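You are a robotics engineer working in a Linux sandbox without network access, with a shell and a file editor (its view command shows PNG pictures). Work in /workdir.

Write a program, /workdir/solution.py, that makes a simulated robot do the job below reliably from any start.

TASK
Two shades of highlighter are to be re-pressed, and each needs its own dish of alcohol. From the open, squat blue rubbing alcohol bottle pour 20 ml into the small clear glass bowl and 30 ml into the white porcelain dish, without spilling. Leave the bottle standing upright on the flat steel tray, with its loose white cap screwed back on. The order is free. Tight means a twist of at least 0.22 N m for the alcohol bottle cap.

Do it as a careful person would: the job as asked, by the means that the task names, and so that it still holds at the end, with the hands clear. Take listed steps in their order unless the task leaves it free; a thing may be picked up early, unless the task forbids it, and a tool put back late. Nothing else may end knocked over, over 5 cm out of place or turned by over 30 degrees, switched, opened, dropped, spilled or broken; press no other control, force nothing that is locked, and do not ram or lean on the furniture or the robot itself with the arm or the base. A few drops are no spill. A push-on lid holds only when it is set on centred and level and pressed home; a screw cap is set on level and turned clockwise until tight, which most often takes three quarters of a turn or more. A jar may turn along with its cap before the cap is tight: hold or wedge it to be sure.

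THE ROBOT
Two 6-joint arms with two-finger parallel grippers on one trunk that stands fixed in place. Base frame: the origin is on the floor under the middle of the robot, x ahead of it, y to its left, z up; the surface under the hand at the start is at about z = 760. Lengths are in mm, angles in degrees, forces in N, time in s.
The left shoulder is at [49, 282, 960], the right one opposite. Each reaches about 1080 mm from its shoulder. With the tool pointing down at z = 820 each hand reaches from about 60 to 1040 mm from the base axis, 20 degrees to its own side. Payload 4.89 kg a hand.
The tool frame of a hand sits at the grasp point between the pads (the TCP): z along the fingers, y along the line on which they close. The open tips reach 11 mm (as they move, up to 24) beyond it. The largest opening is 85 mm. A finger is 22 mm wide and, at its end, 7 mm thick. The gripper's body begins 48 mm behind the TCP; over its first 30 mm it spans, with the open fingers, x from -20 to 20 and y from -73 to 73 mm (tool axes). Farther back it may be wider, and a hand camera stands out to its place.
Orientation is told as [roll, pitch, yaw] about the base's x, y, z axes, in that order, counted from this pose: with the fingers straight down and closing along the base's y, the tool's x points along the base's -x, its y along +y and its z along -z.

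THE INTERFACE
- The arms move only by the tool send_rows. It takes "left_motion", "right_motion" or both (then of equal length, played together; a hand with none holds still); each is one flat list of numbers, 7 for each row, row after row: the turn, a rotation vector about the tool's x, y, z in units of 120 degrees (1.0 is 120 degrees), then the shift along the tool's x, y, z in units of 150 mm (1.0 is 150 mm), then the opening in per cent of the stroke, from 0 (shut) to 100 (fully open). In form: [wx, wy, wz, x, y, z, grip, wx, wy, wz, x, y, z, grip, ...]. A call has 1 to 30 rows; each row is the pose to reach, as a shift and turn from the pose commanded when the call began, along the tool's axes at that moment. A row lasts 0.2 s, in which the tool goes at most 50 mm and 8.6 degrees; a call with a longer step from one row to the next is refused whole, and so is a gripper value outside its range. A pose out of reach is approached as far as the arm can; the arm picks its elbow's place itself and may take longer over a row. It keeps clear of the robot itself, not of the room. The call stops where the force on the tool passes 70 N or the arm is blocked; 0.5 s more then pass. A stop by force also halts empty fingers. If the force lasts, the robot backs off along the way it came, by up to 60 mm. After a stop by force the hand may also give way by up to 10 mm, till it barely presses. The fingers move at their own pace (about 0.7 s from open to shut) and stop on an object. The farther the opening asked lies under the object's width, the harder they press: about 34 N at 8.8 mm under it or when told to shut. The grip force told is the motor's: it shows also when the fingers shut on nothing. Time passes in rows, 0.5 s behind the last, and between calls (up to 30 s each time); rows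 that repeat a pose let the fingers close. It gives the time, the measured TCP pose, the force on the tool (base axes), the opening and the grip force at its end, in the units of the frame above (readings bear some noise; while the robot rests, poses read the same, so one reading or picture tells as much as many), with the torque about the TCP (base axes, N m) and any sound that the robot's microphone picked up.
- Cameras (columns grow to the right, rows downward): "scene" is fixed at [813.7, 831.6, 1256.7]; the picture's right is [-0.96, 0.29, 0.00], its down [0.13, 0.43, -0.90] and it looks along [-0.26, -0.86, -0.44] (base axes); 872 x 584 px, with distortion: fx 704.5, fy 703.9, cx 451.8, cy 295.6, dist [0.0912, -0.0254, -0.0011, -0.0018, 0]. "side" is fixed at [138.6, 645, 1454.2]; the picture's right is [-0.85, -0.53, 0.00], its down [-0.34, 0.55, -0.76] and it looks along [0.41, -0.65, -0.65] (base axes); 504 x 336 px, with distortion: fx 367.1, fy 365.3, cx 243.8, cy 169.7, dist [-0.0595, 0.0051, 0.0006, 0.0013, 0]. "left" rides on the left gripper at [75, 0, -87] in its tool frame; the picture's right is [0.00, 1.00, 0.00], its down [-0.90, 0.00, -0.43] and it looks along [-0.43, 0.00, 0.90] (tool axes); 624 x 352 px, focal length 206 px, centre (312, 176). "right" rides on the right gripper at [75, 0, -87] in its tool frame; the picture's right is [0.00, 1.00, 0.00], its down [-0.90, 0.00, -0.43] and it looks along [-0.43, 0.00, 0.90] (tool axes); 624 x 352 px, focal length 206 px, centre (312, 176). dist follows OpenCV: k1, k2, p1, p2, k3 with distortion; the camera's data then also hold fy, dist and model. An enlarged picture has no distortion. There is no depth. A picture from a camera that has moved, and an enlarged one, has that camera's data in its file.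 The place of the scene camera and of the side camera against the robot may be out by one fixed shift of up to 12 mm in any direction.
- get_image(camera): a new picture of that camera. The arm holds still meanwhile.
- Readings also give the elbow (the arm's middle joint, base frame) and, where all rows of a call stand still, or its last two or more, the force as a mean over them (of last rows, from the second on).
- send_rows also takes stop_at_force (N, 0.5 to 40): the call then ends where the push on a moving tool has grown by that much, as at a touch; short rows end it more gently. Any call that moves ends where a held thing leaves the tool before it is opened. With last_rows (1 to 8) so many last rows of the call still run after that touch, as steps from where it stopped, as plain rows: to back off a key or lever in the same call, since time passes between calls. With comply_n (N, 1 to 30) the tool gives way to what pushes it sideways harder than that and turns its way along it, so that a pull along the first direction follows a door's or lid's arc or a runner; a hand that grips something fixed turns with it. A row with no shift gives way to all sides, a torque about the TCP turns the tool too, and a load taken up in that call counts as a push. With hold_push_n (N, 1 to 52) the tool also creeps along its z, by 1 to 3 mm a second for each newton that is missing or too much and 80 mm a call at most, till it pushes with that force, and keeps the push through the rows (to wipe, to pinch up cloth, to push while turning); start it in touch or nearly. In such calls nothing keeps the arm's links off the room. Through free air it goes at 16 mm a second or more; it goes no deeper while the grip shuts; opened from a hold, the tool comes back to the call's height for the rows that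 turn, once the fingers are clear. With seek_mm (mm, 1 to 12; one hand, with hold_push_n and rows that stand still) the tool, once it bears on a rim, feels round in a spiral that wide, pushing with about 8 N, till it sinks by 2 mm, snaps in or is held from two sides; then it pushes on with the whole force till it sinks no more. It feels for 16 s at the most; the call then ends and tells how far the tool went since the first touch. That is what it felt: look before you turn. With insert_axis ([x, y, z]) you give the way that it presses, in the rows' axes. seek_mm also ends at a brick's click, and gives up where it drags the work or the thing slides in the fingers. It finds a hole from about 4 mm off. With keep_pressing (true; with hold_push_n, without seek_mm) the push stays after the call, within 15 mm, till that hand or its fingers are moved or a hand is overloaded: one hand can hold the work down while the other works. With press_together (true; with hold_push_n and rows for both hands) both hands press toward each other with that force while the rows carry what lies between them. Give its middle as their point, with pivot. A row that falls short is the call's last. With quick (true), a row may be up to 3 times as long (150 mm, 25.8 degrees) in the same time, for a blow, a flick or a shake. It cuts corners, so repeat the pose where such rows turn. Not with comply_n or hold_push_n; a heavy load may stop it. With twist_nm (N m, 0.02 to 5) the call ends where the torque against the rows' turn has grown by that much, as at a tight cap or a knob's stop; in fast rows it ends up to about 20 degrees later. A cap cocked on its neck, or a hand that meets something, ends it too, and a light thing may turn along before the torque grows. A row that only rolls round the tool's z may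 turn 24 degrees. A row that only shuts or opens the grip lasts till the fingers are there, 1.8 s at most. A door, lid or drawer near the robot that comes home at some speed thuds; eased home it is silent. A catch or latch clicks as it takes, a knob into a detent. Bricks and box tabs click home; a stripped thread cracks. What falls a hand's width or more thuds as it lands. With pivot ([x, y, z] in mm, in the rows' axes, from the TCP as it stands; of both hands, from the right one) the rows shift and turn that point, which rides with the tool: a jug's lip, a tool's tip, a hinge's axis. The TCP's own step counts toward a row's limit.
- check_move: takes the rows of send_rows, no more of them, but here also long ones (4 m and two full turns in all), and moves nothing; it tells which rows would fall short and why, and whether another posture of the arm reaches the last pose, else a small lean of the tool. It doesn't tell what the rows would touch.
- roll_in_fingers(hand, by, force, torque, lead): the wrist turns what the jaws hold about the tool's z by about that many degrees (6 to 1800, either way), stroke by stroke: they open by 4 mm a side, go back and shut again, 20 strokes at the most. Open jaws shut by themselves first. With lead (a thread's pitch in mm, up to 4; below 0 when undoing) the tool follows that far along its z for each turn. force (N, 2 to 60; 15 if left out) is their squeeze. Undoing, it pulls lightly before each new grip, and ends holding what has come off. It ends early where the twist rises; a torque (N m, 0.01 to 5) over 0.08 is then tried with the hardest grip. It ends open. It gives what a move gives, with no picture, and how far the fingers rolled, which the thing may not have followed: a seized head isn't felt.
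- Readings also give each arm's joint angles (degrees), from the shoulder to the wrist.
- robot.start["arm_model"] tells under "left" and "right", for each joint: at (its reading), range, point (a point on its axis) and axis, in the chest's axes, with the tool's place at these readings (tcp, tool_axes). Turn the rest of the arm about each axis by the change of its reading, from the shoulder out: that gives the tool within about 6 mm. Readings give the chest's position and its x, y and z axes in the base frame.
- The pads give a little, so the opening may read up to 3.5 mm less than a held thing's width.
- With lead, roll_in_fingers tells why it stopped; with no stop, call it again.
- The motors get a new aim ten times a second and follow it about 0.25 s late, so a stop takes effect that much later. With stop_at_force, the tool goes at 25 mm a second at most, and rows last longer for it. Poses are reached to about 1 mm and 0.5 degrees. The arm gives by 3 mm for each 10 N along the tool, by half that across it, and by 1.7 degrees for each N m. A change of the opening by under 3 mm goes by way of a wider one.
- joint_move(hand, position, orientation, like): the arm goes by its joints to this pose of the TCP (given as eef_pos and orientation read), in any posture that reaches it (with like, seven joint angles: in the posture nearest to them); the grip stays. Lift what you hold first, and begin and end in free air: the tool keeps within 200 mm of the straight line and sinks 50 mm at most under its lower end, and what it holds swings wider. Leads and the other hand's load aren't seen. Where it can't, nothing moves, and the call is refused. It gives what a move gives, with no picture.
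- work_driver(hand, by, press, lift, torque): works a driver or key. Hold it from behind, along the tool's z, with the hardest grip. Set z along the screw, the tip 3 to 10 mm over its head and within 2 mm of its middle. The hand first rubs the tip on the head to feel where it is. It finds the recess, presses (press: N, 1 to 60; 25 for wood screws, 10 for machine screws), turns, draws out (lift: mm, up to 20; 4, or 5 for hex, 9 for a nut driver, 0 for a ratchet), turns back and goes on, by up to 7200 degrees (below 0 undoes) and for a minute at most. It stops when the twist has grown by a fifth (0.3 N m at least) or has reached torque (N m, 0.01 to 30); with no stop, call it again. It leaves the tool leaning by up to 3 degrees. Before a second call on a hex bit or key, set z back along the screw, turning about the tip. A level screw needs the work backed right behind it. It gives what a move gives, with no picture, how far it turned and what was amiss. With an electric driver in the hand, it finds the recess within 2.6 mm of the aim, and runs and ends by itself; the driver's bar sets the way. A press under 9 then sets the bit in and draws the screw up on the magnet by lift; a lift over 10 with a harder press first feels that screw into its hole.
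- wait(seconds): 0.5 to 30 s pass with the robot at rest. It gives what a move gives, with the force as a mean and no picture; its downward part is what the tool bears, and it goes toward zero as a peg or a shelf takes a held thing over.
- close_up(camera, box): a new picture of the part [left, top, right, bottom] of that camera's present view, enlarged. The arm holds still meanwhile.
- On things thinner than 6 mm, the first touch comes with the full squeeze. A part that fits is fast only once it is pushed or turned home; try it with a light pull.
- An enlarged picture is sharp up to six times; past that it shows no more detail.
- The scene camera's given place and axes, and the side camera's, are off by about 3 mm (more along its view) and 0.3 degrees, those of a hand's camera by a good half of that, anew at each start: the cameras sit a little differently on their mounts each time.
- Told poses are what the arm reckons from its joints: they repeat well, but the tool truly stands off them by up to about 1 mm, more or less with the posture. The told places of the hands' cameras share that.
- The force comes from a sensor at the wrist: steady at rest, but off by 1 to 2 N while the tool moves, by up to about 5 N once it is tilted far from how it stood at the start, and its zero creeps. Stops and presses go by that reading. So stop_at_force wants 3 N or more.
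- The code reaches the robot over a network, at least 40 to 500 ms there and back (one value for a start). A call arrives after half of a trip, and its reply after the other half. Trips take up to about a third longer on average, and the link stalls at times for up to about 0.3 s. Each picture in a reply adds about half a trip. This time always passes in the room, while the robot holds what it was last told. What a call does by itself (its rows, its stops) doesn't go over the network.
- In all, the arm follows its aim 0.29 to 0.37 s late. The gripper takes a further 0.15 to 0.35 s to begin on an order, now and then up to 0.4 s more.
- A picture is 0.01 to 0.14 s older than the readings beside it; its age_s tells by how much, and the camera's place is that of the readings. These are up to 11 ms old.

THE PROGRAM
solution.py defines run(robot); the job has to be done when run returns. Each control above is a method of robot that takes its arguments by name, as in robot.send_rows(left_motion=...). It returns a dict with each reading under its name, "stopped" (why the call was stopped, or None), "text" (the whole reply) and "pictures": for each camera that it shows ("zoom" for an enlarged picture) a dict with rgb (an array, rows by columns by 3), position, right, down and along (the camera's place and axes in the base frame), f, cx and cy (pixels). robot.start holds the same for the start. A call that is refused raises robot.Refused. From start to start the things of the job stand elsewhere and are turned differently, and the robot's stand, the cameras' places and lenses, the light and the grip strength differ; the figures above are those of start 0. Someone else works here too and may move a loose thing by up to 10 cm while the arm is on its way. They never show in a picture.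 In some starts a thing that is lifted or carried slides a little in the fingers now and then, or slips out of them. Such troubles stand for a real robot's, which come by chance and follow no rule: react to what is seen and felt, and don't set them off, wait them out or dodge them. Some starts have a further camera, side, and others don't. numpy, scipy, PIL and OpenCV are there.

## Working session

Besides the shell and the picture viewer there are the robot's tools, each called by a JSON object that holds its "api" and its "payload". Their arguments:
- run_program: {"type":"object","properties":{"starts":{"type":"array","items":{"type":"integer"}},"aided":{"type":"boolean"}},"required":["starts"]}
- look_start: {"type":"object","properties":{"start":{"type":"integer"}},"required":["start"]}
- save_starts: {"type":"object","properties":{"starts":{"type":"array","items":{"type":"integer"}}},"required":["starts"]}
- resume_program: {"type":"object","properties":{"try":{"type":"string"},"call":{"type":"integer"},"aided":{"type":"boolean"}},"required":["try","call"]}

Start 0 reads:
t: 0.0
left_eef_pos: [502.3, 248.7, 1143.7]
left_orientation: [0.0, 0.0, 0.0]
left_force: [0.0, 0.0, 0.0]
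left_wrist_torque: [0.0, 0.0, 0.0]
left_gripper_width: 85.2
left_gripper_force: 0.1
left_joint angles: [4.8, -5.0, 0.0, 94.7, 89.7, 90.0, 4.8]
left_elbow: [22.9, 416.0, 1383.0]
right_eef_pos: [619.8, -202.3, 1101.1]
right_orientation: [0.0, 0.0, 0.0]
right_force: [0.0, 0.0, 0.0]
right_wrist_torque: [0.0, 0.0, 0.0]
right_gripper_width: 85.2
right_gripper_force: 0.1
right_joint angles: [8.4, 12.9, 0.0, 81.7, 94.6, 90.0, 8.4]
right_elbow: [153.1, -399.0, 1374.0]
chest position: [0.2, -0.2, 959.9]
chest axes: [[1.0, -0.0002, 0.0], [0.0002, 1.0, 0.0], [0.0, 0.0, 1.0]]
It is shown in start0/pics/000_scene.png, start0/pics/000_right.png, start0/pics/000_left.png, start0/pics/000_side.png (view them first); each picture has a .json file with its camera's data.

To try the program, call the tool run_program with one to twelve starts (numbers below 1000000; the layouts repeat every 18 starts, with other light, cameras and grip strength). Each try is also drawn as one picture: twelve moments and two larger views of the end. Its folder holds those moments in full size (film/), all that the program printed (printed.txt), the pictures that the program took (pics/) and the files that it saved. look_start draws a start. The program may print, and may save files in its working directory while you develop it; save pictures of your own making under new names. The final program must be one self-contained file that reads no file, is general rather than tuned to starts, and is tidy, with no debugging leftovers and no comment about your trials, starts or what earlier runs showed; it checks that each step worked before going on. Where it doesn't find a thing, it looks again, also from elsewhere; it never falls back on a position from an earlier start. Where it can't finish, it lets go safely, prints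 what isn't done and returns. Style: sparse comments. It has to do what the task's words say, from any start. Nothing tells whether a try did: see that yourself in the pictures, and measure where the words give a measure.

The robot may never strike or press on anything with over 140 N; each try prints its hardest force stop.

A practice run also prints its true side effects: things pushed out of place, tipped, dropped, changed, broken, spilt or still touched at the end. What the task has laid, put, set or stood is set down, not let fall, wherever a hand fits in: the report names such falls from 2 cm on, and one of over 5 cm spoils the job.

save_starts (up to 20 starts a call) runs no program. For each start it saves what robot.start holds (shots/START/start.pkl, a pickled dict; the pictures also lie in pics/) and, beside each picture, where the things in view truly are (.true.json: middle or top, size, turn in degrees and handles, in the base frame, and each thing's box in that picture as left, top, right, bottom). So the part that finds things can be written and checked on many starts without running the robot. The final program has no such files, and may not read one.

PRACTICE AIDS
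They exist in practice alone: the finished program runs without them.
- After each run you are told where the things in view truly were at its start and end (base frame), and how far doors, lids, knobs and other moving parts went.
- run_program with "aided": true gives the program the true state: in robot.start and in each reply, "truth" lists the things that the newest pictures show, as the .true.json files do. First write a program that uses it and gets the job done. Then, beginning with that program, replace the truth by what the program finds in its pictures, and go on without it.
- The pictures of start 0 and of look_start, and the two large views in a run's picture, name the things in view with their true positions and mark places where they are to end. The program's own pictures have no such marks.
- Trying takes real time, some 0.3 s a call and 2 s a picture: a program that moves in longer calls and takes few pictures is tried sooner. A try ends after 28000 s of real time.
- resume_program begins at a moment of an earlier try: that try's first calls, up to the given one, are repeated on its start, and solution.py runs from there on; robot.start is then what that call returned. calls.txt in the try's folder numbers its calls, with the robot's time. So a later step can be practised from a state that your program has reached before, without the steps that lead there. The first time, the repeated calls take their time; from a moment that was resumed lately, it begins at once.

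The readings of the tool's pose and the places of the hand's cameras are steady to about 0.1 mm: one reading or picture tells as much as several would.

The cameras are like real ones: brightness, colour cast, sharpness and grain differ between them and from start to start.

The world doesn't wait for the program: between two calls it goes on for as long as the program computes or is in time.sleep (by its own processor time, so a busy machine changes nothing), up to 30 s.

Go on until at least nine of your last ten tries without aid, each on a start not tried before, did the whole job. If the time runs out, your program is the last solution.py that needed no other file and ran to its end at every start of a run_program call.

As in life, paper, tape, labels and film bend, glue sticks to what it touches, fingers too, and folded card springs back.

```bash
cd /workdir; ls -laR . | head -60; nproc; free -g; python3 -c "import sys, numpy, scipy, cv2, PIL; print(sys.version, numpy.__version__, scipy.__version__, cv2.__version__, PIL.__version__)"; pip list 2>/dev/null
```

```text
.:
total 16
drwxr-xr-x  4 agent agent 4096 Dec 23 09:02 .
drwxr-xr-x 22 root  root  4096 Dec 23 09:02 ..
drwxr-xr-x  2 agent agent 4096 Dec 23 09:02 pics
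drwxr-xr-x  3 agent agent 4096 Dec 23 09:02 start0

./pics:
total 8
drwxr-xr-x 2 agent agent 4096 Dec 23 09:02 .
drwxr-xr-x 4 agent agent 4096 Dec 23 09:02 ..

./start0:
total 12
drwxr-xr-x 3 agent agent 4096 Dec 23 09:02 .
drwxr-xr-x 4 agent agent 4096 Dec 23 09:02 ..
drwxr-xr-x 2 agent agent 4096 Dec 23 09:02 pics

./start0/pics:
total 1432
drwxr-xr-x 2 agent agent   4096 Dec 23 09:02 .
drwxr-xr-x 3 agent agent   4096 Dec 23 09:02 ..
-rw-r--r-- 1 agent agent    190 Jan  1  1970 000_left.json
-rw-r--r-- 1 agent agent 262979 Jan  1  1970 000_left.png
-rw-r--r-- 1 agent agent    194 Jan  1  1970 000_right.json
-rw-r--r-- 1 agent agent 298963 Jan  1  1970 000_right.png
-rw-r--r-- 1 agent agent    276 Jan  1  1970 000_scene.json
-rw-r--r-- 1 agent agent 635574 Jan  1  1970 000_scene.png
-rw-r--r-- 1 agent agent    275 Jan  1  1970 000_side.json
-rw-r--r-- 1 agent agent 233879 Jan  1  1970 000_side.png
2
               total        used        free      shared  buff/cache   available
Mem:               3           0           3           0           0           3
Swap:              0           0           0
3.13.15 (main, Aug  5 2026, 12:25:43) [GCC 15.3.0] 2.3.5 1.16.1 4.12.0 12.3.0
```

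View /workdir/start0/pics/000_scene.png

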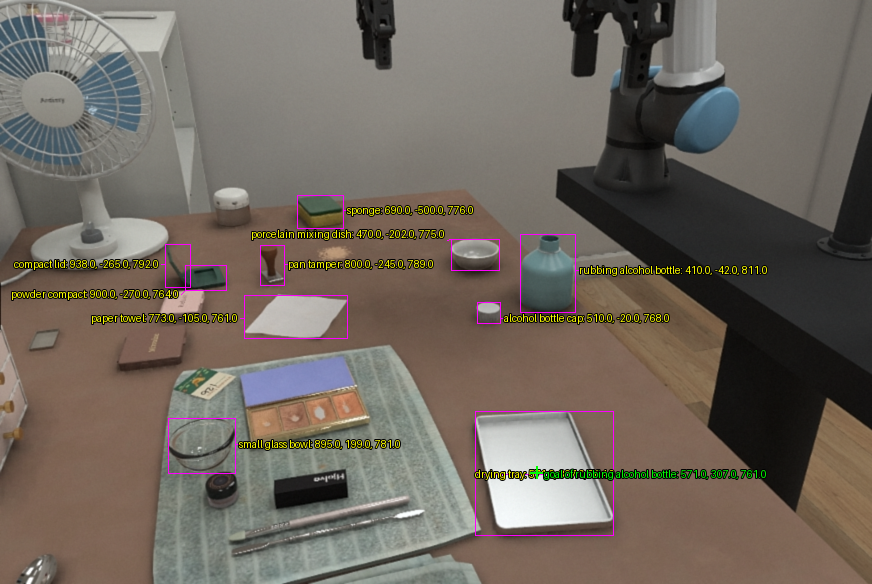

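View /workdir/start0/pics/000_right.png

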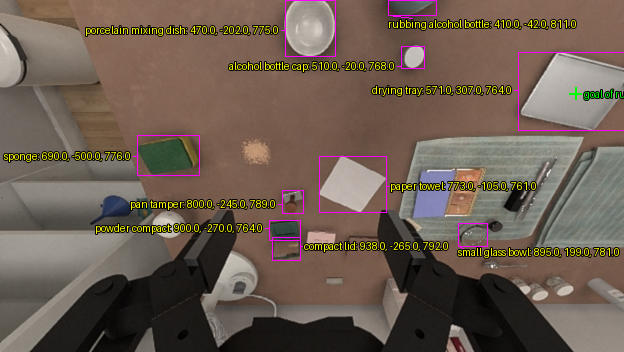

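View /workdir/start0/pics/000_left.png

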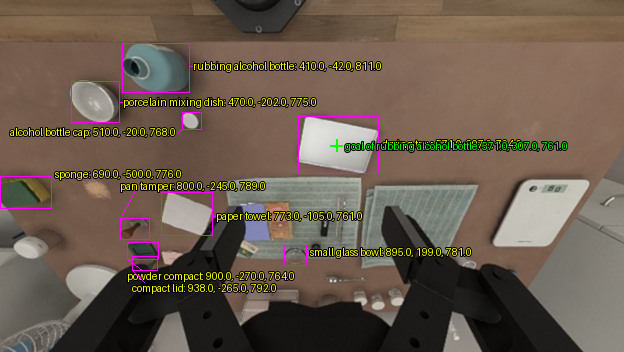

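View /workdir/start0/pics/000_side.png

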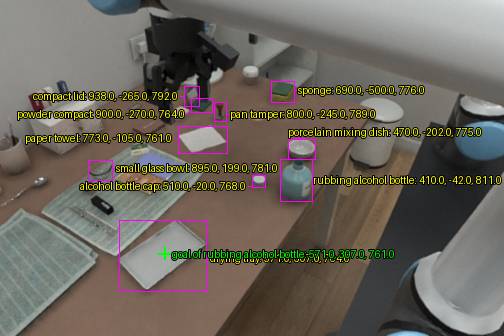

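{"api": "save_starts", "payload": {"starts": [0,1,2,3,4,5,6,7,8,9,10,11,12,13,14,15,16,17]}}

```text
shots/0: start.pkl, pics/000_scene.true.json, pics/000_right.true.json, pics/000_left.true.json, pics/000_side.true.json
shots/1: start.pkl, pics/000_scene.true.json, pics/000_right.true.json, pics/000_left.true.json, pics/000_side.true.json
shots/2: start.pkl, pics/000_scene.true.json, pics/000_right.true.json, pics/000_left.true.json, pics/000_side.true.json
shots/3: start.pkl, pics/000_scene.true.json, pics/000_right.true.json, pics/000_left.true.json, pics/000_side.true.json
shots/4: start.pkl, pics/000_scene.true.json, pics/000_right.true.json, pics/000_left.true.json, pics/000_side.true.json
shots/5: start.pkl, pics/000_scene.true.json, pics/000_right.true.json, pics/000_left.true.json, pics/000_side.true.json
shots/6: start.pkl, pics/000_scene.true.json, pics/000_right.true.json, pics/000_left.true.json, pics/000_side.true.json
shots/7: start.pkl, pics/000_scene.true.json, pics/000_right.true.json, pics/000_left.true.json, pics/000_side.true.json
shots/8: start.pkl, pics/000_scene.true.json, pics/000_right.true.json, pics/000_left.true.json, pics/000_side.true.json
shots/9: start.pkl, pics/000_scene.true.json, pics/000_right.true.json, pics/000_left.true.json, pics/000_side.true.json
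shots/10: start.pkl, pics/000_scene.true.json, pics/000_right.true.json, pics/000_left.true.json, pics/000_side.true.json
shots/11: start.pkl, pics/000_scene.true.json, pics/000_right.true.json, pics/000_left.true.json, pics/000_side.true.json
shots/12: start.pkl, pics/000_scene.true.json, pics/000_right.true.json, pics/000_left.true.json, pics/000_side.true.json
shots/13: start.pkl, pics/000_scene.true.json, pics/000_right.true.json, pics/000_left.true.json, pics/000_side.true.json
shots/14: start.pkl, pics/000_scene.true.json, pics/000_right.true.json, pics/000_left.true.json, pics/000_side.true.json
shots/15: start.pkl, pics/000_scene.true.json, pics/000_right.true.json, pics/000_left.true.json, pics/000_side.true.json
shots/16: start.pkl, pics/000_scene.true.json, pics/000_right.true.json, pics/000_left.true.json, pics/000_side.true.json
shots/17: start.pkl, pics/000_scene.true.json, pics/000_right.true.json, pics/000_left.true.json, pics/000_side.true.json
```

```bash
cd /workdir; cat start0/pics/*.json; ls -R shots | head -40
```

```text
{"position": [426.6, 248.3, 1230.1], "right": [0.001, 1.0, 0.0002], "down": [0.9023, -0.001, 0.4311], "along": [0.4311, -0.0002, -0.9023], "f": 205.6, "cx": 312.0, "cy": 176.0, "age_s": 0.1}{"position": [544.6, -203.2, 1187.7], "right": [0.0006, 1.0, 0.0007], "down": [0.9024, -0.0009, 0.4308], "along": [0.4308, 0.0003, -0.9024], "f": 205.6, "cx": 312.0, "cy": 176.0, "age_s": 0.111}{"position": [813.7, 831.6, 1256.7], "right": [-0.9575, 0.2883, 0.0], "down": [0.1281, 0.4254, -0.8959], "along": [-0.2583, -0.8578, -0.4443], "f": 704.5, "cx": 451.8, "cy": 295.6, "fy": 703.9, "dist": [0.0912, -0.0254, -0.0011, -0.0018, 0], "model": "radial", "age_s": 0.102}{"position": [138.6, 645.0, 1454.2], "right": [-0.8463, -0.5327, 0.0], "down":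 [-0.3444, 0.5471, -0.7629], "along": [0.4064, -0.6456, -0.6465], "f": 367.1, "cx": 243.8, "cy": 169.7, "fy": 365.3, "dist": [-0.0595, 0.0051, 0.0006, 0.0013, 0], "model": "radial", "age_s": 0.123}shots:
0
1
10
11
12
13
14
15
16
17
2
3
4
5
6
7
8
9

shots/0:
pics
start.pkl

shots/0/pics:
000_left.json
000_left.png
000_left.true.json
000_right.json
000_right.png
000_right.true.json
000_scene.json
000_scene.png
000_scene.true.json
000_side.json
000_side.png
000_side.true.json

shots/1:
pics
```

```bash
cd /workdir; cat shots/0/pics/000_scene.true.json; echo; python3 -c "
import pickle
s=pickle.load(open('shots/0/start.pkl','rb'))
for k,v in s.items():
    if k=='pictures':
        for c,p in v.items(): print(c,{a:(b.shape if hasattr(b,'shape') and a=='rgb' else b) for a,b in p.items()})
    else: print(k,repr(v))
"
```

```text
{"time_s": 0.0, "things": [{"name": "rubbing alcohol bottle", "centre": [410.0, -42.0, 811.0], "size": [77.0, 77.0, 103.0], "yaw": -65.0, "tilt": 0, "foot_top_z": [760.0, 863.0], "box": [520, 234, 575, 312]}, {"name": "small glass bowl", "centre": [895.0, 199.0, 781.0], "size": [63.0, 62.0, 34.0], "yaw": -90.0, "tilt": 0, "foot_top_z": [764.0, 799.0], "box": [168, 418, 235, 473]}, {"name": "porcelain mixing dish", "centre": [470.0, -202.0, 775.0], "size": [80.0, 78.0, 31.0], "yaw": 113.0, "tilt": 0, "foot_top_z": [760.0, 791.0], "box": [451, 239, 499, 270]}, {"name": "drying tray", "top": [571.0, 307.0, 761.0], "size": [160.0, 100.0], "yaw": 79.0}, {"name": "pan tamper", "centre": [800.0, -245.0, 789.0], "size": [44.0, 27.0, 58.0], "yaw": -75.0, "tilt": 0, "foot_top_z": [760.0, 818.0], "box": [260, 245, 284, 285]}, {"name": "paper towel", "centre": [773.0, -105.0, 761.0], "corners": [[849.0, -77.0, 761.0], [752.0, -27.0, 764.0], [697.0, -133.0, 760.0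], [795.0, -183.0, 760.0]], "top_z": 764.0, "own_corners": [[752.0, -27.0, 764.0], [697.0, -133.0, 760.0], [795.0, -183.0, 760.0], [849.0, -77.0, 761.0]], "lies_open": 1.0, "box": [244, 295, 347, 338]}, {"name": "drying tray", "centre": [571.0, 307.0, 764.0], "size": [170.0, 110.0, 9.0], "yaw": 79.0, "tilt": 0, "foot_top_z": [760.0, 769.0], "box": [475, 411, 613, 535]}, {"name": "alcohol bottle cap", "centre": [510.0, -20.0, 768.0], "size": [34.0, 34.0, 16.0], "yaw": -90.0, "tilt": 0, "foot_top_z": [760.0, 776.0], "box": [477, 302, 500, 323]}, {"name": "powder compact", "centre": [900.0, -270.0, 764.0], "size": [72.0, 50.0, 8.0], "yaw": -82.0, "tilt": 0, "foot_top_z": [760.0, 768.0], "box": [185, 265, 226, 290]}, {"name": "sponge", "centre": [690.0, -500.0, 776.0], "corners": [[727.0, -539.0, 763.0], [712.0, -451.0, 763.0], [653.0, -461.0, 763.0], [668.0, -549.0, 777.0]], "top_z": 792.0, "box": [297, 195, 343, 228]}, {"name": "compact lid", "centre": [938.0, -265.0, 792.0], "handles": [[947.0, -264.0, 818.0]], "moves": "turns", "axis": [-0.14, 0.99, 0.0], "pivot": [926.0, -266.0, 768.0], "now": 110.0, "shut_open": [0.0, 110.0], "box": [165, 244, 190, 287]}]}
stopped None
text 't: 0.0\nleft_eef_pos: [502.3, 248.7, 1143.7]\nleft_orientation: [0.0, 0.0, 0.0]\nleft_force: [0.0, 0.0, 0.0]\nleft_wrist_torque: [0.0, 0.0, 0.0]\nleft_gripper_width: 85.2\nleft_gripper_force: 0.1\nleft_joint angles: [4.8, -5.0, 0.0, 94.7, 89.7, 90.0, 4.8]\nleft_elbow: [22.9, 416.0, 1383.0]\nright_eef_pos: [619.8, -202.3, 1101.1]\nright_orientation: [0.0, 0.0, 0.0]\nright_force: [0.0, 0.0, 0.0]\nright_wrist_torque: [0.0, 0.0, 0.0]\nright_gripper_width: 85.2\nright_gripper_force: 0.1\nright_joint angles: [8.4, 12.9, 0.0, 81.7, 94.6, 90.0, 8.4]\nright_elbow: [153.1, -399.0, 1374.0]\nchest position: [0.2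, -0.2, 959.9]\nchest axes: [[1.0, -0.0002, 0.0], [0.0002, 1.0, 0.0], [0.0, 0.0, 1.0]]'
t 0.0
left_eef_pos [502.3, 248.7, 1143.7]
left_orientation [0.0, 0.0, 0.0]
left_force [0.0, 0.0, 0.0]
left_wrist_torque [0.0, 0.0, 0.0]
left_gripper_width 85.2
left_gripper_force 0.1
left_joint angles [4.8, -5.0, 0.0, 94.7, 89.7, 90.0, 4.8]
left_elbow [22.9, 416.0, 1383.0]
right_eef_pos [619.8, -202.3, 1101.1]
right_orientation [0.0, 0.0, 0.0]
right_force [0.0, 0.0, 0.0]
right_wrist_torque [0.0, 0.0, 0.0]
right_gripper_width 85.2
right_gripper_force 0.1
right_joint angles [8.4, 12.9, 0.0, 81.7, 94.6, 90.0, 8.4]
right_elbow [153.1, -399.0, 1374.0]
chest position [0.2, -0.2, 959.9]
chest axes [[1.0, -0.0002, 0.0], [0.0002, 1.0, 0.0], [0.0, 0.0, 1.0]]
scene {'position': array([ 813.7,  831.6, 1256.7]), 'right': array([-0.9575,  0.2883,  0.    ]), 'down': array([ 0.1281,  0.4254, -0.8959]), 'along': array([-0.2583, -0.8578, -0.4443]), 'f': 704.5, 'cx': 451.8, 'cy': 295.6, 'fy': 703.9, 'dist': array([ 0.0912, -0.0254, -0.0011, -0.0018,  0.    ]), 'model': 'radial', 'age_s': 0.102, 'rgb': (584, 872, 3)}
right {'position': array([ 544.6, -203.2, 1187.7]), 'right': array([6.e-04, 1.e+00, 7.e-04]), 'down': array([ 9.024e-01, -9.000e-04,  4.308e-01]), 'along': array([ 4.308e-01,  3.000e-04, -9.024e-01]), 'f': 205.6, 'cx': 312.0, 'cy': 176.0, 'age_s': 0.111, 'rgb': (352, 624, 3)}
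left {'position': array([ 426.6,  248.3, 1230.1]), 'right': array([1.e-03, 1.e+00, 2.e-04]), 'down': array([ 0.9023, -0.001 ,  0.4311]), 'along': array([ 4.311e-01, -2.000e-04, -9.023e-01]), 'f': 205.6, 'cx': 312.0, 'cy': 176.0, 'age_s': 0.1, 'rgb': (352, 624, 3)}
side {'position': array([ 138.6,  645. , 1454.2]), 'right': array([-0.8463, -0.5327,  0.    ]), 'down': array([-0.3444,  0.5471, -0.7629]), 'along': array([ 0.4064, -0.6456, -0.6465]), 'f': 367.1, 'cx': 243.8, 'cy': 169.7, 'fy': 365.3, 'dist': array([-0.0595,  0.0051,  0.0006,  0.0013,  0.    ]), 'model': 'radial', 'age_s': 0.123, 'rgb': (336, 504, 3)}
arm_model {'left': {'at': [4.75, -5.0, 0.0, 94.69, 89.72, 89.99, 4.76], 'range': [[-170.0, 170.0], [-95.0, 112.0], [0.0, 0.0], [2.0, 164.0], [-66.0, 273.0], [-170.0, 170.0], [-175.0, 175.0]], 'point': [[60.0, 420.0, 0.0], [48.6, 282.5, 0.0], [48.6, 282.5, 0.0], [22.5, 416.1, 423.4], [413.2, 383.6, 425.5], [402.6, 257.0, 425.5], [502.3, 248.7, 325.6]], 'axis': [[0.0, 0.0, -1.0], [0.0829, 0.9966, 0.0], [0.0, 0.0, 0.0], [0.0829, 0.9966, 0.0], [-0.0829, -0.9966, 0.0], [0.9966, -0.0829, 0.0005], [-0.0005, 0.0002, 1.0]], 'slides': [False, False, False, False, False, False, False], 'tcp': [502.4, 248.7, 183.5], 'tool_axes': [[-1.0, -0.0001, -0.0005], [-0.0001, 1.0, -0.0002], [0.0005, -0.0002, -1.0]]}, 'right': {'at': [8.37, 12.89, 0.0, 81.7, 94.6, 89.99, 8.36], 'range': [[-170.0, 170.0], [-95.0, 112.0], [0.0, 0.0], [2.0, 164.0], [-66.0, 273.0], [-170.0, 170.0], [-175.0, 175.0]], 'point': [[60.0, -420.0, 0.0], [39.9, -283.5, 0.0], [39.9, -283.5, 0.0], [152.8, -399.3, 414.3], [539.4, -342.4, 382.9], [520.9, -216.8, 382.9], [619.8, -202.2, 282.9]], 'axis': [[0.0, 0.0, 1.0], [-0.1455, 0.9894, 0.0], [0.0, 0.0, 0.0], [-0.1455, 0.9894, 0.0], [0.1455, -0.9894, 0.0], [-0.9894, -0.1455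, -0.0001], [0.0001, 0.0002, -1.0]], 'slides': [False, False, False, False, False, False, False], 'tcp': [619.9, -202.2, 140.9], 'tool_axes': [[-1.0, -0.0002, -0.0001], [-0.0002, 1.0, 0.0002], [0.0001, 0.0002, -1.0]]}}
```

```bash
cd /workdir; python3 -c "
import json,glob,pickle
for i in range(18):
    d={}
    for f in glob.glob(f'shots/{i}/pics/*.true.json'):
        j=json.load(open(f))
        for t in (j if isinstance(j,list) else j['things']): d[t['name']]=t
    s=pickle.load(open(f'shots/{i}/start.pkl','rb'))
    print(i, s['left_eef_pos'], s['right_eef_pos'], s['pictures']['scene']['position'], list(s['pictures']))
    for k,t in d.items():
        if any(w in k for w in ['bottle','bowl','dish','tray']): print('   ',{a:b for a,b in t.items() if a!='box'})
"
```

```text
0 [502.3, 248.7, 1143.7] [619.8, -202.3, 1101.1] [ 813.7  831.6 1256.7] ['scene', 'right', 'left', 'side']
    {'name': 'rubbing alcohol bottle', 'centre': [410.0, -42.0, 811.0], 'size': [77.0, 77.0, 103.0], 'yaw': -65.0, 'tilt': 0, 'foot_top_z': [760.0, 863.0]}
    {'name': 'small glass bowl', 'centre': [895.0, 199.0, 781.0], 'size': [63.0, 62.0, 34.0], 'yaw': -90.0, 'tilt': 0, 'foot_top_z': [764.0, 799.0]}
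    {'name': 'porcelain mixing dish', 'centre': [470.0, -202.0, 775.0], 'size': [80.0, 78.0, 31.0], 'yaw': 113.0, 'tilt': 0, 'foot_top_z': [760.0, 791.0]}
    {'name': 'drying tray', 'centre': [571.0, 307.0, 764.0], 'size': [170.0, 110.0, 9.0], 'yaw': 79.0, 'tilt': 0, 'foot_top_z': [760.0, 769.0]}
    {'name': 'alcohol bottle cap', 'centre': [510.0, -20.0, 768.0], 'size': [34.0, 34.0, 16.0], 'yaw': -90.0, 'tilt': 0, 'foot_top_z': [760.0, 776.0]}
1 [501.5, 250.5, 1130.6] [543.2, -137.4, 1117.9] [ 258.7 -820.7 1245. ] ['scene', 'right', 'left', 'side']
    {'name': 'rubbing alcohol bottle', 'centre': [538.0, 73.0, 811.0], 'size': [77.0, 77.0, 103.0], 'yaw': -76.0, 'tilt': 0, 'foot_top_z': [760.0, 863.0]}
    {'name': 'small glass bowl', 'centre': [945.0, 150.0, 781.0], 'size': [63.0, 62.0, 34.0], 'yaw': -90.0, 'tilt': 0, 'foot_top_z': [764.0, 799.0]}
    {'name': 'porcelain mixing dish', 'centre': [648.0, -382.0, 775.0], 'size': [80.0, 78.0, 31.0], 'yaw': -71.0, 'tilt': 0, 'foot_top_z': [760.0, 791.0]}
    {'name': 'drying tray', 'centre': [498.0, 381.0, 764.0], 'size': [170.0, 110.0, 9.0], 'yaw': -91.0, 'tilt': 0, 'foot_top_z': [760.0, 769.0]}
    {'name': 'alcohol bottle cap', 'centre': [560.0, -70.0, 768.0], 'size': [34.0, 34.0, 16.0], 'yaw': -90.0, 'tilt': 0, 'foot_top_z': [760.0, 776.0]}
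2 [683.3, 291.1, 1061.7] [544.6, -132.0, 1060.5] [ 149.3 -654.6 1196.3] ['scene', 'right', 'left', 'side']
    {'name': 'rubbing alcohol bottle', 'centre': [557.0, 29.0, 811.0], 'size': [77.0, 77.0, 103.0], 'yaw': -72.0, 'tilt': 0, 'foot_top_z': [760.0, 863.0]}
    {'name': 'small glass bowl', 'centre': [945.0, 149.0, 781.0], 'size': [63.0, 62.0, 34.0], 'yaw': -90.0, 'tilt': 0, 'foot_top_z': [764.0, 799.0]}
    {'name': 'porcelain mixing dish', 'centre': [617.0, -284.0, 775.0], 'size': [80.0, 78.0, 31.0], 'yaw': -124.0, 'tilt': 0, 'foot_top_z': [760.0, 791.0]}
    {'name': 'drying tray', 'centre': [597.0, 420.0, 764.0], 'size': [170.0, 110.0, 9.0], 'yaw': 62.0, 'tilt': 0, 'foot_top_z': [760.0, 769.0]}
    {'name': 'alcohol bottle cap', 'centre': [560.0, -70.0, 768.0], 'size': [34.0, 34.0, 16.0], 'yaw': -90.0, 'tilt': 0, 'foot_top_z': [760.0, 776.0]}
3 [593.5, 293.1, 1120.8] [520.5, -207.3, 1144.7] [ 949.7  757.3 1219. ] ['scene', 'right', 'left', 'side']
    {'name': 'rubbing alcohol bottle', 'centre': [646.0, 4.0, 811.0], 'size': [77.0, 77.0, 103.0], 'yaw': 130.0, 'tilt': 0, 'foot_top_z': [760.0, 863.0]}
    {'name': 'small glass bowl', 'centre': [945.0, 149.0, 781.0], 'size': [63.0, 62.0, 34.0], 'yaw': -90.0, 'tilt': 0, 'foot_top_z': [764.0, 799.0]}
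    {'name': 'porcelain mixing dish', 'centre': [547.0, -187.0, 775.0], 'size': [80.0, 78.0, 31.0], 'yaw': -14.0, 'tilt': 0, 'foot_top_z': [760.0, 791.0]}
    {'name': 'drying tray', 'centre': [562.0, 228.0, 764.0], 'size': [170.0, 110.0, 9.0], 'yaw': 72.0, 'tilt': 0, 'foot_top_z': [760.0, 769.0]}
    {'name': 'alcohol bottle cap', 'centre': [560.0, -70.0, 768.0], 'size': [34.0, 34.0, 16.0], 'yaw': -90.0, 'tilt': 0, 'foot_top_z': [760.0, 776.0]}
4 [620.9, 182.2, 1041.0] [490.4, -271.5, 1146.2] [ 503.6 -887.  1079. ] ['scene', 'right', 'left', 'side']
    {'name': 'rubbing alcohol bottle', 'centre': [416.0, -97.0, 811.0], 'size': [77.0, 77.0, 103.0], 'yaw': 36.0, 'tilt': 0, 'foot_top_z': [760.0, 863.0]}
    {'name': 'small glass bowl', 'centre': [895.0, 100.0, 781.0], 'size': [63.0, 62.0, 34.0], 'yaw': -90.0, 'tilt': 0, 'foot_top_z': [764.0, 799.0]}
    {'name': 'porcelain mixing dish', 'centre': [496.0, -265.0, 775.0], 'size': [80.0, 78.0, 31.0], 'yaw': -107.0, 'tilt': 0, 'foot_top_z': [760.0, 791.0]}
    {'name': 'drying tray', 'centre': [452.0, 194.0, 764.0], 'size': [170.0, 110.0, 9.0], 'yaw': -171.0, 'tilt': 0, 'foot_top_z': [760.0, 769.0]}
5 [594.6, 181.5, 1097.3] [561.4, -218.3, 1148.9] [ 841.9  733.3 1164.5] ['scene', 'right', 'left', 'side']
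    {'name': 'rubbing alcohol bottle', 'centre': [348.0, -1.0, 811.0], 'size': [77.0, 77.0, 103.0], 'yaw': -157.0, 'tilt': 0, 'foot_top_z': [760.0, 863.0]}
    {'name': 'small glass bowl', 'centre': [795.0, 49.0, 781.0], 'size': [63.0, 62.0, 34.0], 'yaw': -90.0, 'tilt': 0, 'foot_top_z': [764.0, 799.0]}
    {'name': 'porcelain mixing dish', 'centre': [343.0, -251.0, 775.0], 'size': [80.0, 78.0, 31.0], 'yaw': -111.0, 'tilt': 0, 'foot_top_z': [760.0, 791.0]}
    {'name': 'drying tray', 'centre': [417.0, 263.0, 764.0], 'size': [170.0, 110.0, 9.0], 'yaw': -89.0, 'tilt': 0, 'foot_top_z': [760.0, 769.0]}
6 [570.1, 314.7, 1121.7] [497.1, -257.9, 1121.4] [ 152.3 -651.2 1206.3] ['scene', 'right', 'left', 'side']
    {'name': 'rubbing alcohol bottle', 'centre': [371.0, 0.0, 811.0], 'size': [77.0, 77.0, 103.0], 'yaw': -174.0, 'tilt': 0, 'foot_top_z': [760.0, 863.0]}
    {'name': 'small glass bowl', 'centre': [845.0, 49.0, 781.0], 'size': [63.0, 62.0, 34.0], 'yaw': -90.0, 'tilt': 0, 'foot_top_z': [764.0, 799.0]}
    {'name': 'porcelain mixing dish', 'centre': [369.0, -179.0, 775.0], 'size': [80.0, 78.0, 31.0], 'yaw': -33.0, 'tilt': 0, 'foot_top_z': [760.0, 791.0]}
    {'name': 'drying tray', 'centre': [477.0, 343.0, 764.0], 'size': [170.0, 110.0, 9.0], 'yaw': 97.0, 'tilt': 0, 'foot_top_z': [760.0, 769.0]}
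    {'name': 'alcohol bottle cap', 'centre': [460.0, -170.0, 768.0], 'size': [34.0, 34.0, 16.0], 'yaw': -90.0, 'tilt': 0, 'foot_top_z': [760.0, 776.0]}
7 [489.3, 273.3, 1136.2] [550.2, -104.6, 1061.6] [  90.2 -666.5 1247.1] ['scene', 'right', 'left', 'side']
    {'name': 'rubbing alcohol bottle', 'centre': [536.0, 125.0, 811.0], 'size': [77.0, 77.0, 103.0], 'yaw': -52.0, 'tilt': 0, 'foot_top_z': [760.0, 863.0]}
    {'name': 'small glass bowl', 'centre': [845.0, 99.0, 781.0], 'size': [63.0, 62.0, 34.0], 'yaw': -90.0, 'tilt': 0, 'foot_top_z': [764.0, 799.0]}
    {'name': 'porcelain mixing dish', 'centre': [490.0, -247.0, 775.0], 'size': [80.0, 78.0, 31.0], 'yaw': 126.0, 'tilt': 0, 'foot_top_z': [760.0, 791.0]}
    {'name': 'drying tray', 'centre': [415.0, 410.0, 764.0], 'size': [170.0, 110.0, 9.0], 'yaw': -22.0, 'tilt': 0, 'foot_top_z': [760.0, 769.0]}
    {'name': 'alcohol bottle cap', 'centre': [460.0, -120.0, 768.0], 'size': [34.0, 34.0, 16.0], 'yaw': -90.0, 'tilt': 0, 'foot_top_z': [760.0, 776.0]}
8 [586.0, 98.2, 1043.3] [623.1, -446.3, 1098.7] [  116.6 -1227.   1364.1] ['scene', 'right', 'left', 'side']
    {'name': 'rubbing alcohol bottle', 'centre': [591.0, -99.0, 811.0], 'size': [77.0, 77.0, 103.0], 'yaw': 13.0, 'tilt': 0, 'foot_top_z': [760.0, 863.0]}
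    {'name': 'small glass bowl', 'centre': [895.0, 0.0, 781.0], 'size': [63.0, 62.0, 34.0], 'yaw': -90.0, 'tilt': 0, 'foot_top_z': [764.0, 799.0]}
    {'name': 'porcelain mixing dish', 'centre': [628.0, -443.0, 775.0], 'size': [80.0, 78.0, 31.0], 'yaw': -20.0, 'tilt': 0, 'foot_top_z': [760.0, 791.0]}
    {'name': 'drying tray', 'centre': [516.0, 59.0, 764.0], 'size': [170.0, 110.0, 9.0], 'yaw': 87.0, 'tilt': 0, 'foot_top_z': [760.0, 769.0]}
9 [559.9, 26.6, 1048.4] [474.0, -502.4, 1052.5] [ -62.3 -835.1 1297.2] ['scene', 'right', 'left', 'side']
    {'name': 'rubbing alcohol bottle', 'centre': [508.0, -282.0, 811.0], 'size': [77.0, 77.0, 103.0], 'yaw': -73.0, 'tilt': 0, 'foot_top_z': [760.0, 863.0]}
    {'name': 'small glass bowl', 'centre': [795.0, 49.0, 781.0], 'size': [63.0, 62.0, 34.0], 'yaw': -90.0, 'tilt': 0, 'foot_top_z': [764.0, 799.0]}
    {'name': 'porcelain mixing dish', 'centre': [440.0, -473.0, 775.0], 'size': [80.0, 78.0, 31.0], 'yaw': -25.0, 'tilt': 0, 'foot_top_z': [760.0, 791.0]}
    {'name': 'drying tray', 'top': [352.0, 8.0, 761.0], 'size': [160.0, 100.0], 'yaw': -102.0}
10 [610.4, 252.0, 1143.0] [550.5, -359.4, 1109.0] [ 313.2 -927.  1116.2] ['scene', 'right', 'left', 'side']
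    {'name': 'rubbing alcohol bottle', 'centre': [570.0, -76.0, 811.0], 'size': [77.0, 77.0, 103.0], 'yaw': -79.0, 'tilt': 0, 'foot_top_z': [760.0, 863.0]}
    {'name': 'small glass bowl', 'centre': [895.0, 49.0, 781.0], 'size': [63.0, 62.0, 34.0], 'yaw': -90.0, 'tilt': 0, 'foot_top_z': [764.0, 799.0]}
    {'name': 'porcelain mixing dish', 'centre': [719.0, -437.0, 775.0], 'size': [80.0, 78.0, 31.0], 'yaw': 72.0, 'tilt': 0, 'foot_top_z': [760.0, 791.0]}
    {'name': 'drying tray', 'centre': [549.0, 376.0, 764.0], 'size': [170.0, 110.0, 9.0], 'yaw': 34.0, 'tilt': 0, 'foot_top_z': [760.0, 769.0]}
    {'name': 'alcohol bottle cap', 'centre': [510.0, -170.0, 768.0], 'size': [34.0, 34.0, 16.0], 'yaw': -90.0, 'tilt': 0, 'foot_top_z': [760.0, 776.0]}
11 [627.3, 359.8, 1120.9] [546.7, -123.9, 1067.1] [ 921.2  853.6 1155.3] ['scene', 'right', 'left', 'side']
    {'name': 'rubbing alcohol bottle', 'centre': [548.0, 75.0, 811.0], 'size': [77.0, 77.0, 103.0], 'yaw': 15.0, 'tilt': 0, 'foot_top_z': [760.0, 863.0]}
    {'name': 'small glass bowl', 'centre': [945.0, 199.0, 781.0], 'size': [63.0, 62.0, 34.0], 'yaw': -90.0, 'tilt': 0, 'foot_top_z': [764.0, 799.0]}
    {'name': 'porcelain mixing dish', 'centre': [651.0, -53.0, 775.0], 'size': [80.0, 78.0, 31.0], 'yaw': -78.0, 'tilt': 0, 'foot_top_z': [760.0, 791.0]}
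    {'name': 'drying tray', 'centre': [606.0, 242.0, 764.0], 'size': [170.0, 110.0, 9.0], 'yaw': -87.0, 'tilt': 0, 'foot_top_z': [760.0, 769.0]}
    {'name': 'alcohol bottle cap', 'centre': [560.0, -20.0, 768.0], 'size': [34.0, 34.0, 16.0], 'yaw': -90.0, 'tilt': 0, 'foot_top_z': [760.0, 776.0]}
12 [516.2, 217.3, 1085.4] [536.8, -160.9, 1050.3] [1078.4  680.7 1253.6] ['scene', 'right', 'left', 'side']
    {'name': 'rubbing alcohol bottle', 'centre': [570.0, 95.0, 811.0], 'size': [77.0, 77.0, 103.0], 'yaw': -30.0, 'tilt': 0, 'foot_top_z': [760.0, 863.0]}
    {'name': 'small glass bowl', 'centre': [895.0, 99.0, 781.0], 'size': [63.0, 62.0, 34.0], 'yaw': -90.0, 'tilt': 0, 'foot_top_z': [764.0, 799.0]}
    {'name': 'porcelain mixing dish', 'centre': [598.0, -409.0, 775.0], 'size': [80.0, 78.0, 31.0], 'yaw': 180.0, 'tilt': 0, 'foot_top_z': [760.0, 791.0]}
    {'name': 'drying tray', 'centre': [452.0, 294.0, 764.0], 'size': [170.0, 110.0, 9.0], 'yaw': 102.0, 'tilt': 0, 'foot_top_z': [760.0, 769.0]}
    {'name': 'alcohol bottle cap', 'centre': [510.0, -120.0, 768.0], 'size': [34.0, 34.0, 16.0], 'yaw': -90.0, 'tilt': 0, 'foot_top_z': [760.0, 776.0]}
13 [560.6, 3.7, 1060.8] [475.5, -511.4, 1072.3] [ 726.7  729.2 1298. ] ['scene', 'right', 'left', 'side']
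    {'name': 'rubbing alcohol bottle', 'centre': [455.0, -306.0, 811.0], 'size': [77.0, 77.0, 103.0], 'yaw': -102.0, 'tilt': 0, 'foot_top_z': [760.0, 863.0]}
    {'name': 'small glass bowl', 'centre': [845.0, 0.0, 781.0], 'size': [63.0, 62.0, 34.0], 'yaw': -90.0, 'tilt': 0, 'foot_top_z': [764.0, 799.0]}
    {'name': 'porcelain mixing dish', 'centre': [586.0, -421.0, 775.0], 'size': [80.0, 78.0, 31.0], 'yaw': 0.0, 'tilt': 0, 'foot_top_z': [760.0, 791.0]}
    {'name': 'drying tray', 'top': [399.0, 151.0, 761.0], 'size': [160.0, 100.0], 'yaw': -33.0}
14 [554.1, 86.6, 1076.9] [474.5, -298.0, 1136.7] [1002.8  613.  1208.6] ['scene', 'right', 'left', 'side']
    {'name': 'rubbing alcohol bottle', 'centre': [667.0, -140.0, 811.0], 'size': [77.0, 77.0, 103.0], 'yaw': -158.0, 'tilt': 0, 'foot_top_z': [760.0, 863.0]}
    {'name': 'small glass bowl', 'centre': [995.0, 0.0, 781.0], 'size': [63.0, 62.0, 34.0], 'yaw': -90.0, 'tilt': 0, 'foot_top_z': [764.0, 799.0]}
    {'name': 'porcelain mixing dish', 'centre': [636.0, -302.0, 775.0], 'size': [80.0, 78.0, 31.0], 'yaw': -13.0, 'tilt': 0, 'foot_top_z': [760.0, 791.0]}
    {'name': 'drying tray', 'centre': [629.0, 58.0, 764.0], 'size': [170.0, 110.0, 9.0], 'yaw': 142.0, 'tilt': 0, 'foot_top_z': [760.0, 769.0]}
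    {'name': 'alcohol bottle cap', 'centre': [610.0, -220.0, 768.0], 'size': [34.0, 34.0, 16.0], 'yaw': -90.0, 'tilt': 0, 'foot_top_z': [760.0, 776.0]}
15 [538.0, 158.0, 1092.3] [630.9, -363.8, 1124.0] [   2.6 -626.8 1239.2] ['scene', 'right', 'left', 'side']
    {'name': 'rubbing alcohol bottle', 'centre': [653.0, -63.0, 811.0], 'size': [77.0, 77.0, 103.0], 'yaw': 5.0, 'tilt': 0, 'foot_top_z': [760.0, 863.0]}
    {'name': 'small glass bowl', 'centre': [945.0, 99.0, 781.0], 'size': [63.0, 62.0, 34.0], 'yaw': -90.0, 'tilt': 0, 'foot_top_z': [764.0, 799.0]}
    {'name': 'porcelain mixing dish', 'centre': [520.0, -391.0, 775.0], 'size': [80.0, 78.0, 31.0], 'yaw': -150.0, 'tilt': 0, 'foot_top_z': [760.0, 791.0]}
    {'name': 'drying tray', 'centre': [594.0, 419.0, 764.0], 'size': [170.0, 110.0, 9.0], 'yaw': 93.0, 'tilt': 0, 'foot_top_z': [760.0, 769.0]}
    {'name': 'alcohol bottle cap', 'centre': [560.0, -120.0, 768.0], 'size': [34.0, 34.0, 16.0], 'yaw': -90.0, 'tilt': 0, 'foot_top_z': [760.0, 776.0]}
16 [578.0, 327.7, 1105.9] [664.3, -185.1, 1049.5] [ 239.  -771.7 1171.3] ['scene', 'right', 'left', 'side']
    {'name': 'rubbing alcohol bottle', 'centre': [606.0, 11.0, 811.0], 'size': [77.0, 77.0, 103.0], 'yaw': 83.0, 'tilt': 0, 'foot_top_z': [760.0, 863.0]}
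    {'name': 'small glass bowl', 'centre': [945.0, 149.0, 781.0], 'size': [63.0, 62.0, 34.0], 'yaw': -90.0, 'tilt': 0, 'foot_top_z': [764.0, 799.0]}
    {'name': 'porcelain mixing dish', 'centre': [647.0, -357.0, 775.0], 'size': [80.0, 78.0, 31.0], 'yaw': -93.0, 'tilt': 0, 'foot_top_z': [760.0, 791.0]}
    {'name': 'drying tray', 'centre': [606.0, 435.0, 764.0], 'size': [170.0, 110.0, 9.0], 'yaw': 65.0, 'tilt': 0, 'foot_top_z': [760.0, 769.0]}
    {'name': 'alcohol bottle cap', 'centre': [560.0, -70.0, 768.0], 'size': [34.0, 34.0, 16.0], 'yaw': -90.0, 'tilt': 0, 'foot_top_z': [760.0, 776.0]}
17 [536.6, 160.5, 1050.2] [501.1, -251.4, 1143.7] [   10.9 -1200.6  1303.8] ['scene', 'right', 'left', 'side']
    {'name': 'rubbing alcohol bottle', 'centre': [360.0, -12.0, 811.0], 'size': [77.0, 77.0, 103.0], 'yaw': 177.0, 'tilt': 0, 'foot_top_z': [760.0, 863.0]}
    {'name': 'small glass bowl', 'centre': [795.0, 99.0, 781.0], 'size': [63.0, 62.0, 34.0], 'yaw': -90.0, 'tilt': 0, 'foot_top_z': [764.0, 799.0]}
    {'name': 'porcelain mixing dish', 'centre': [523.0, -459.0, 775.0], 'size': [80.0, 78.0, 31.0], 'yaw': -164.0, 'tilt': 0, 'foot_top_z': [760.0, 791.0]}
    {'name': 'drying tray', 'top': [490.0, 387.0, 761.0], 'size': [160.0, 100.0], 'yaw': -91.0}
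```

```bash
cd /workdir; mkdir -p tmp; python3 -c "
from PIL import Image
for cam,cols,n in (('scene',3,6),):
  for g in range(3):
    ims=[Image.open(f'shots/{i}/pics/000_{cam}.png') for i in range(g*6,g*6+6)]
    print([im.size for im in ims])
    W,H=872,584
    M=Image.new('RGB',(W*2,H*3))
    for k,im in enumerate(ims): M.paste(im.resize((W,H)),((k%2)*W,(k//2)*H))
    M.save(f'tmp/m_{cam}{g}.png')
"
```

```text
[(872, 584), (872, 584), (872, 584), (872, 584), (872, 584), (872, 584)]
[(872, 584), (872, 584), (872, 584), (872, 584), (872, 584), (872, 584)]
[(872, 584), (872, 584), (872, 584), (872, 584), (872, 584), (872, 584)]
```

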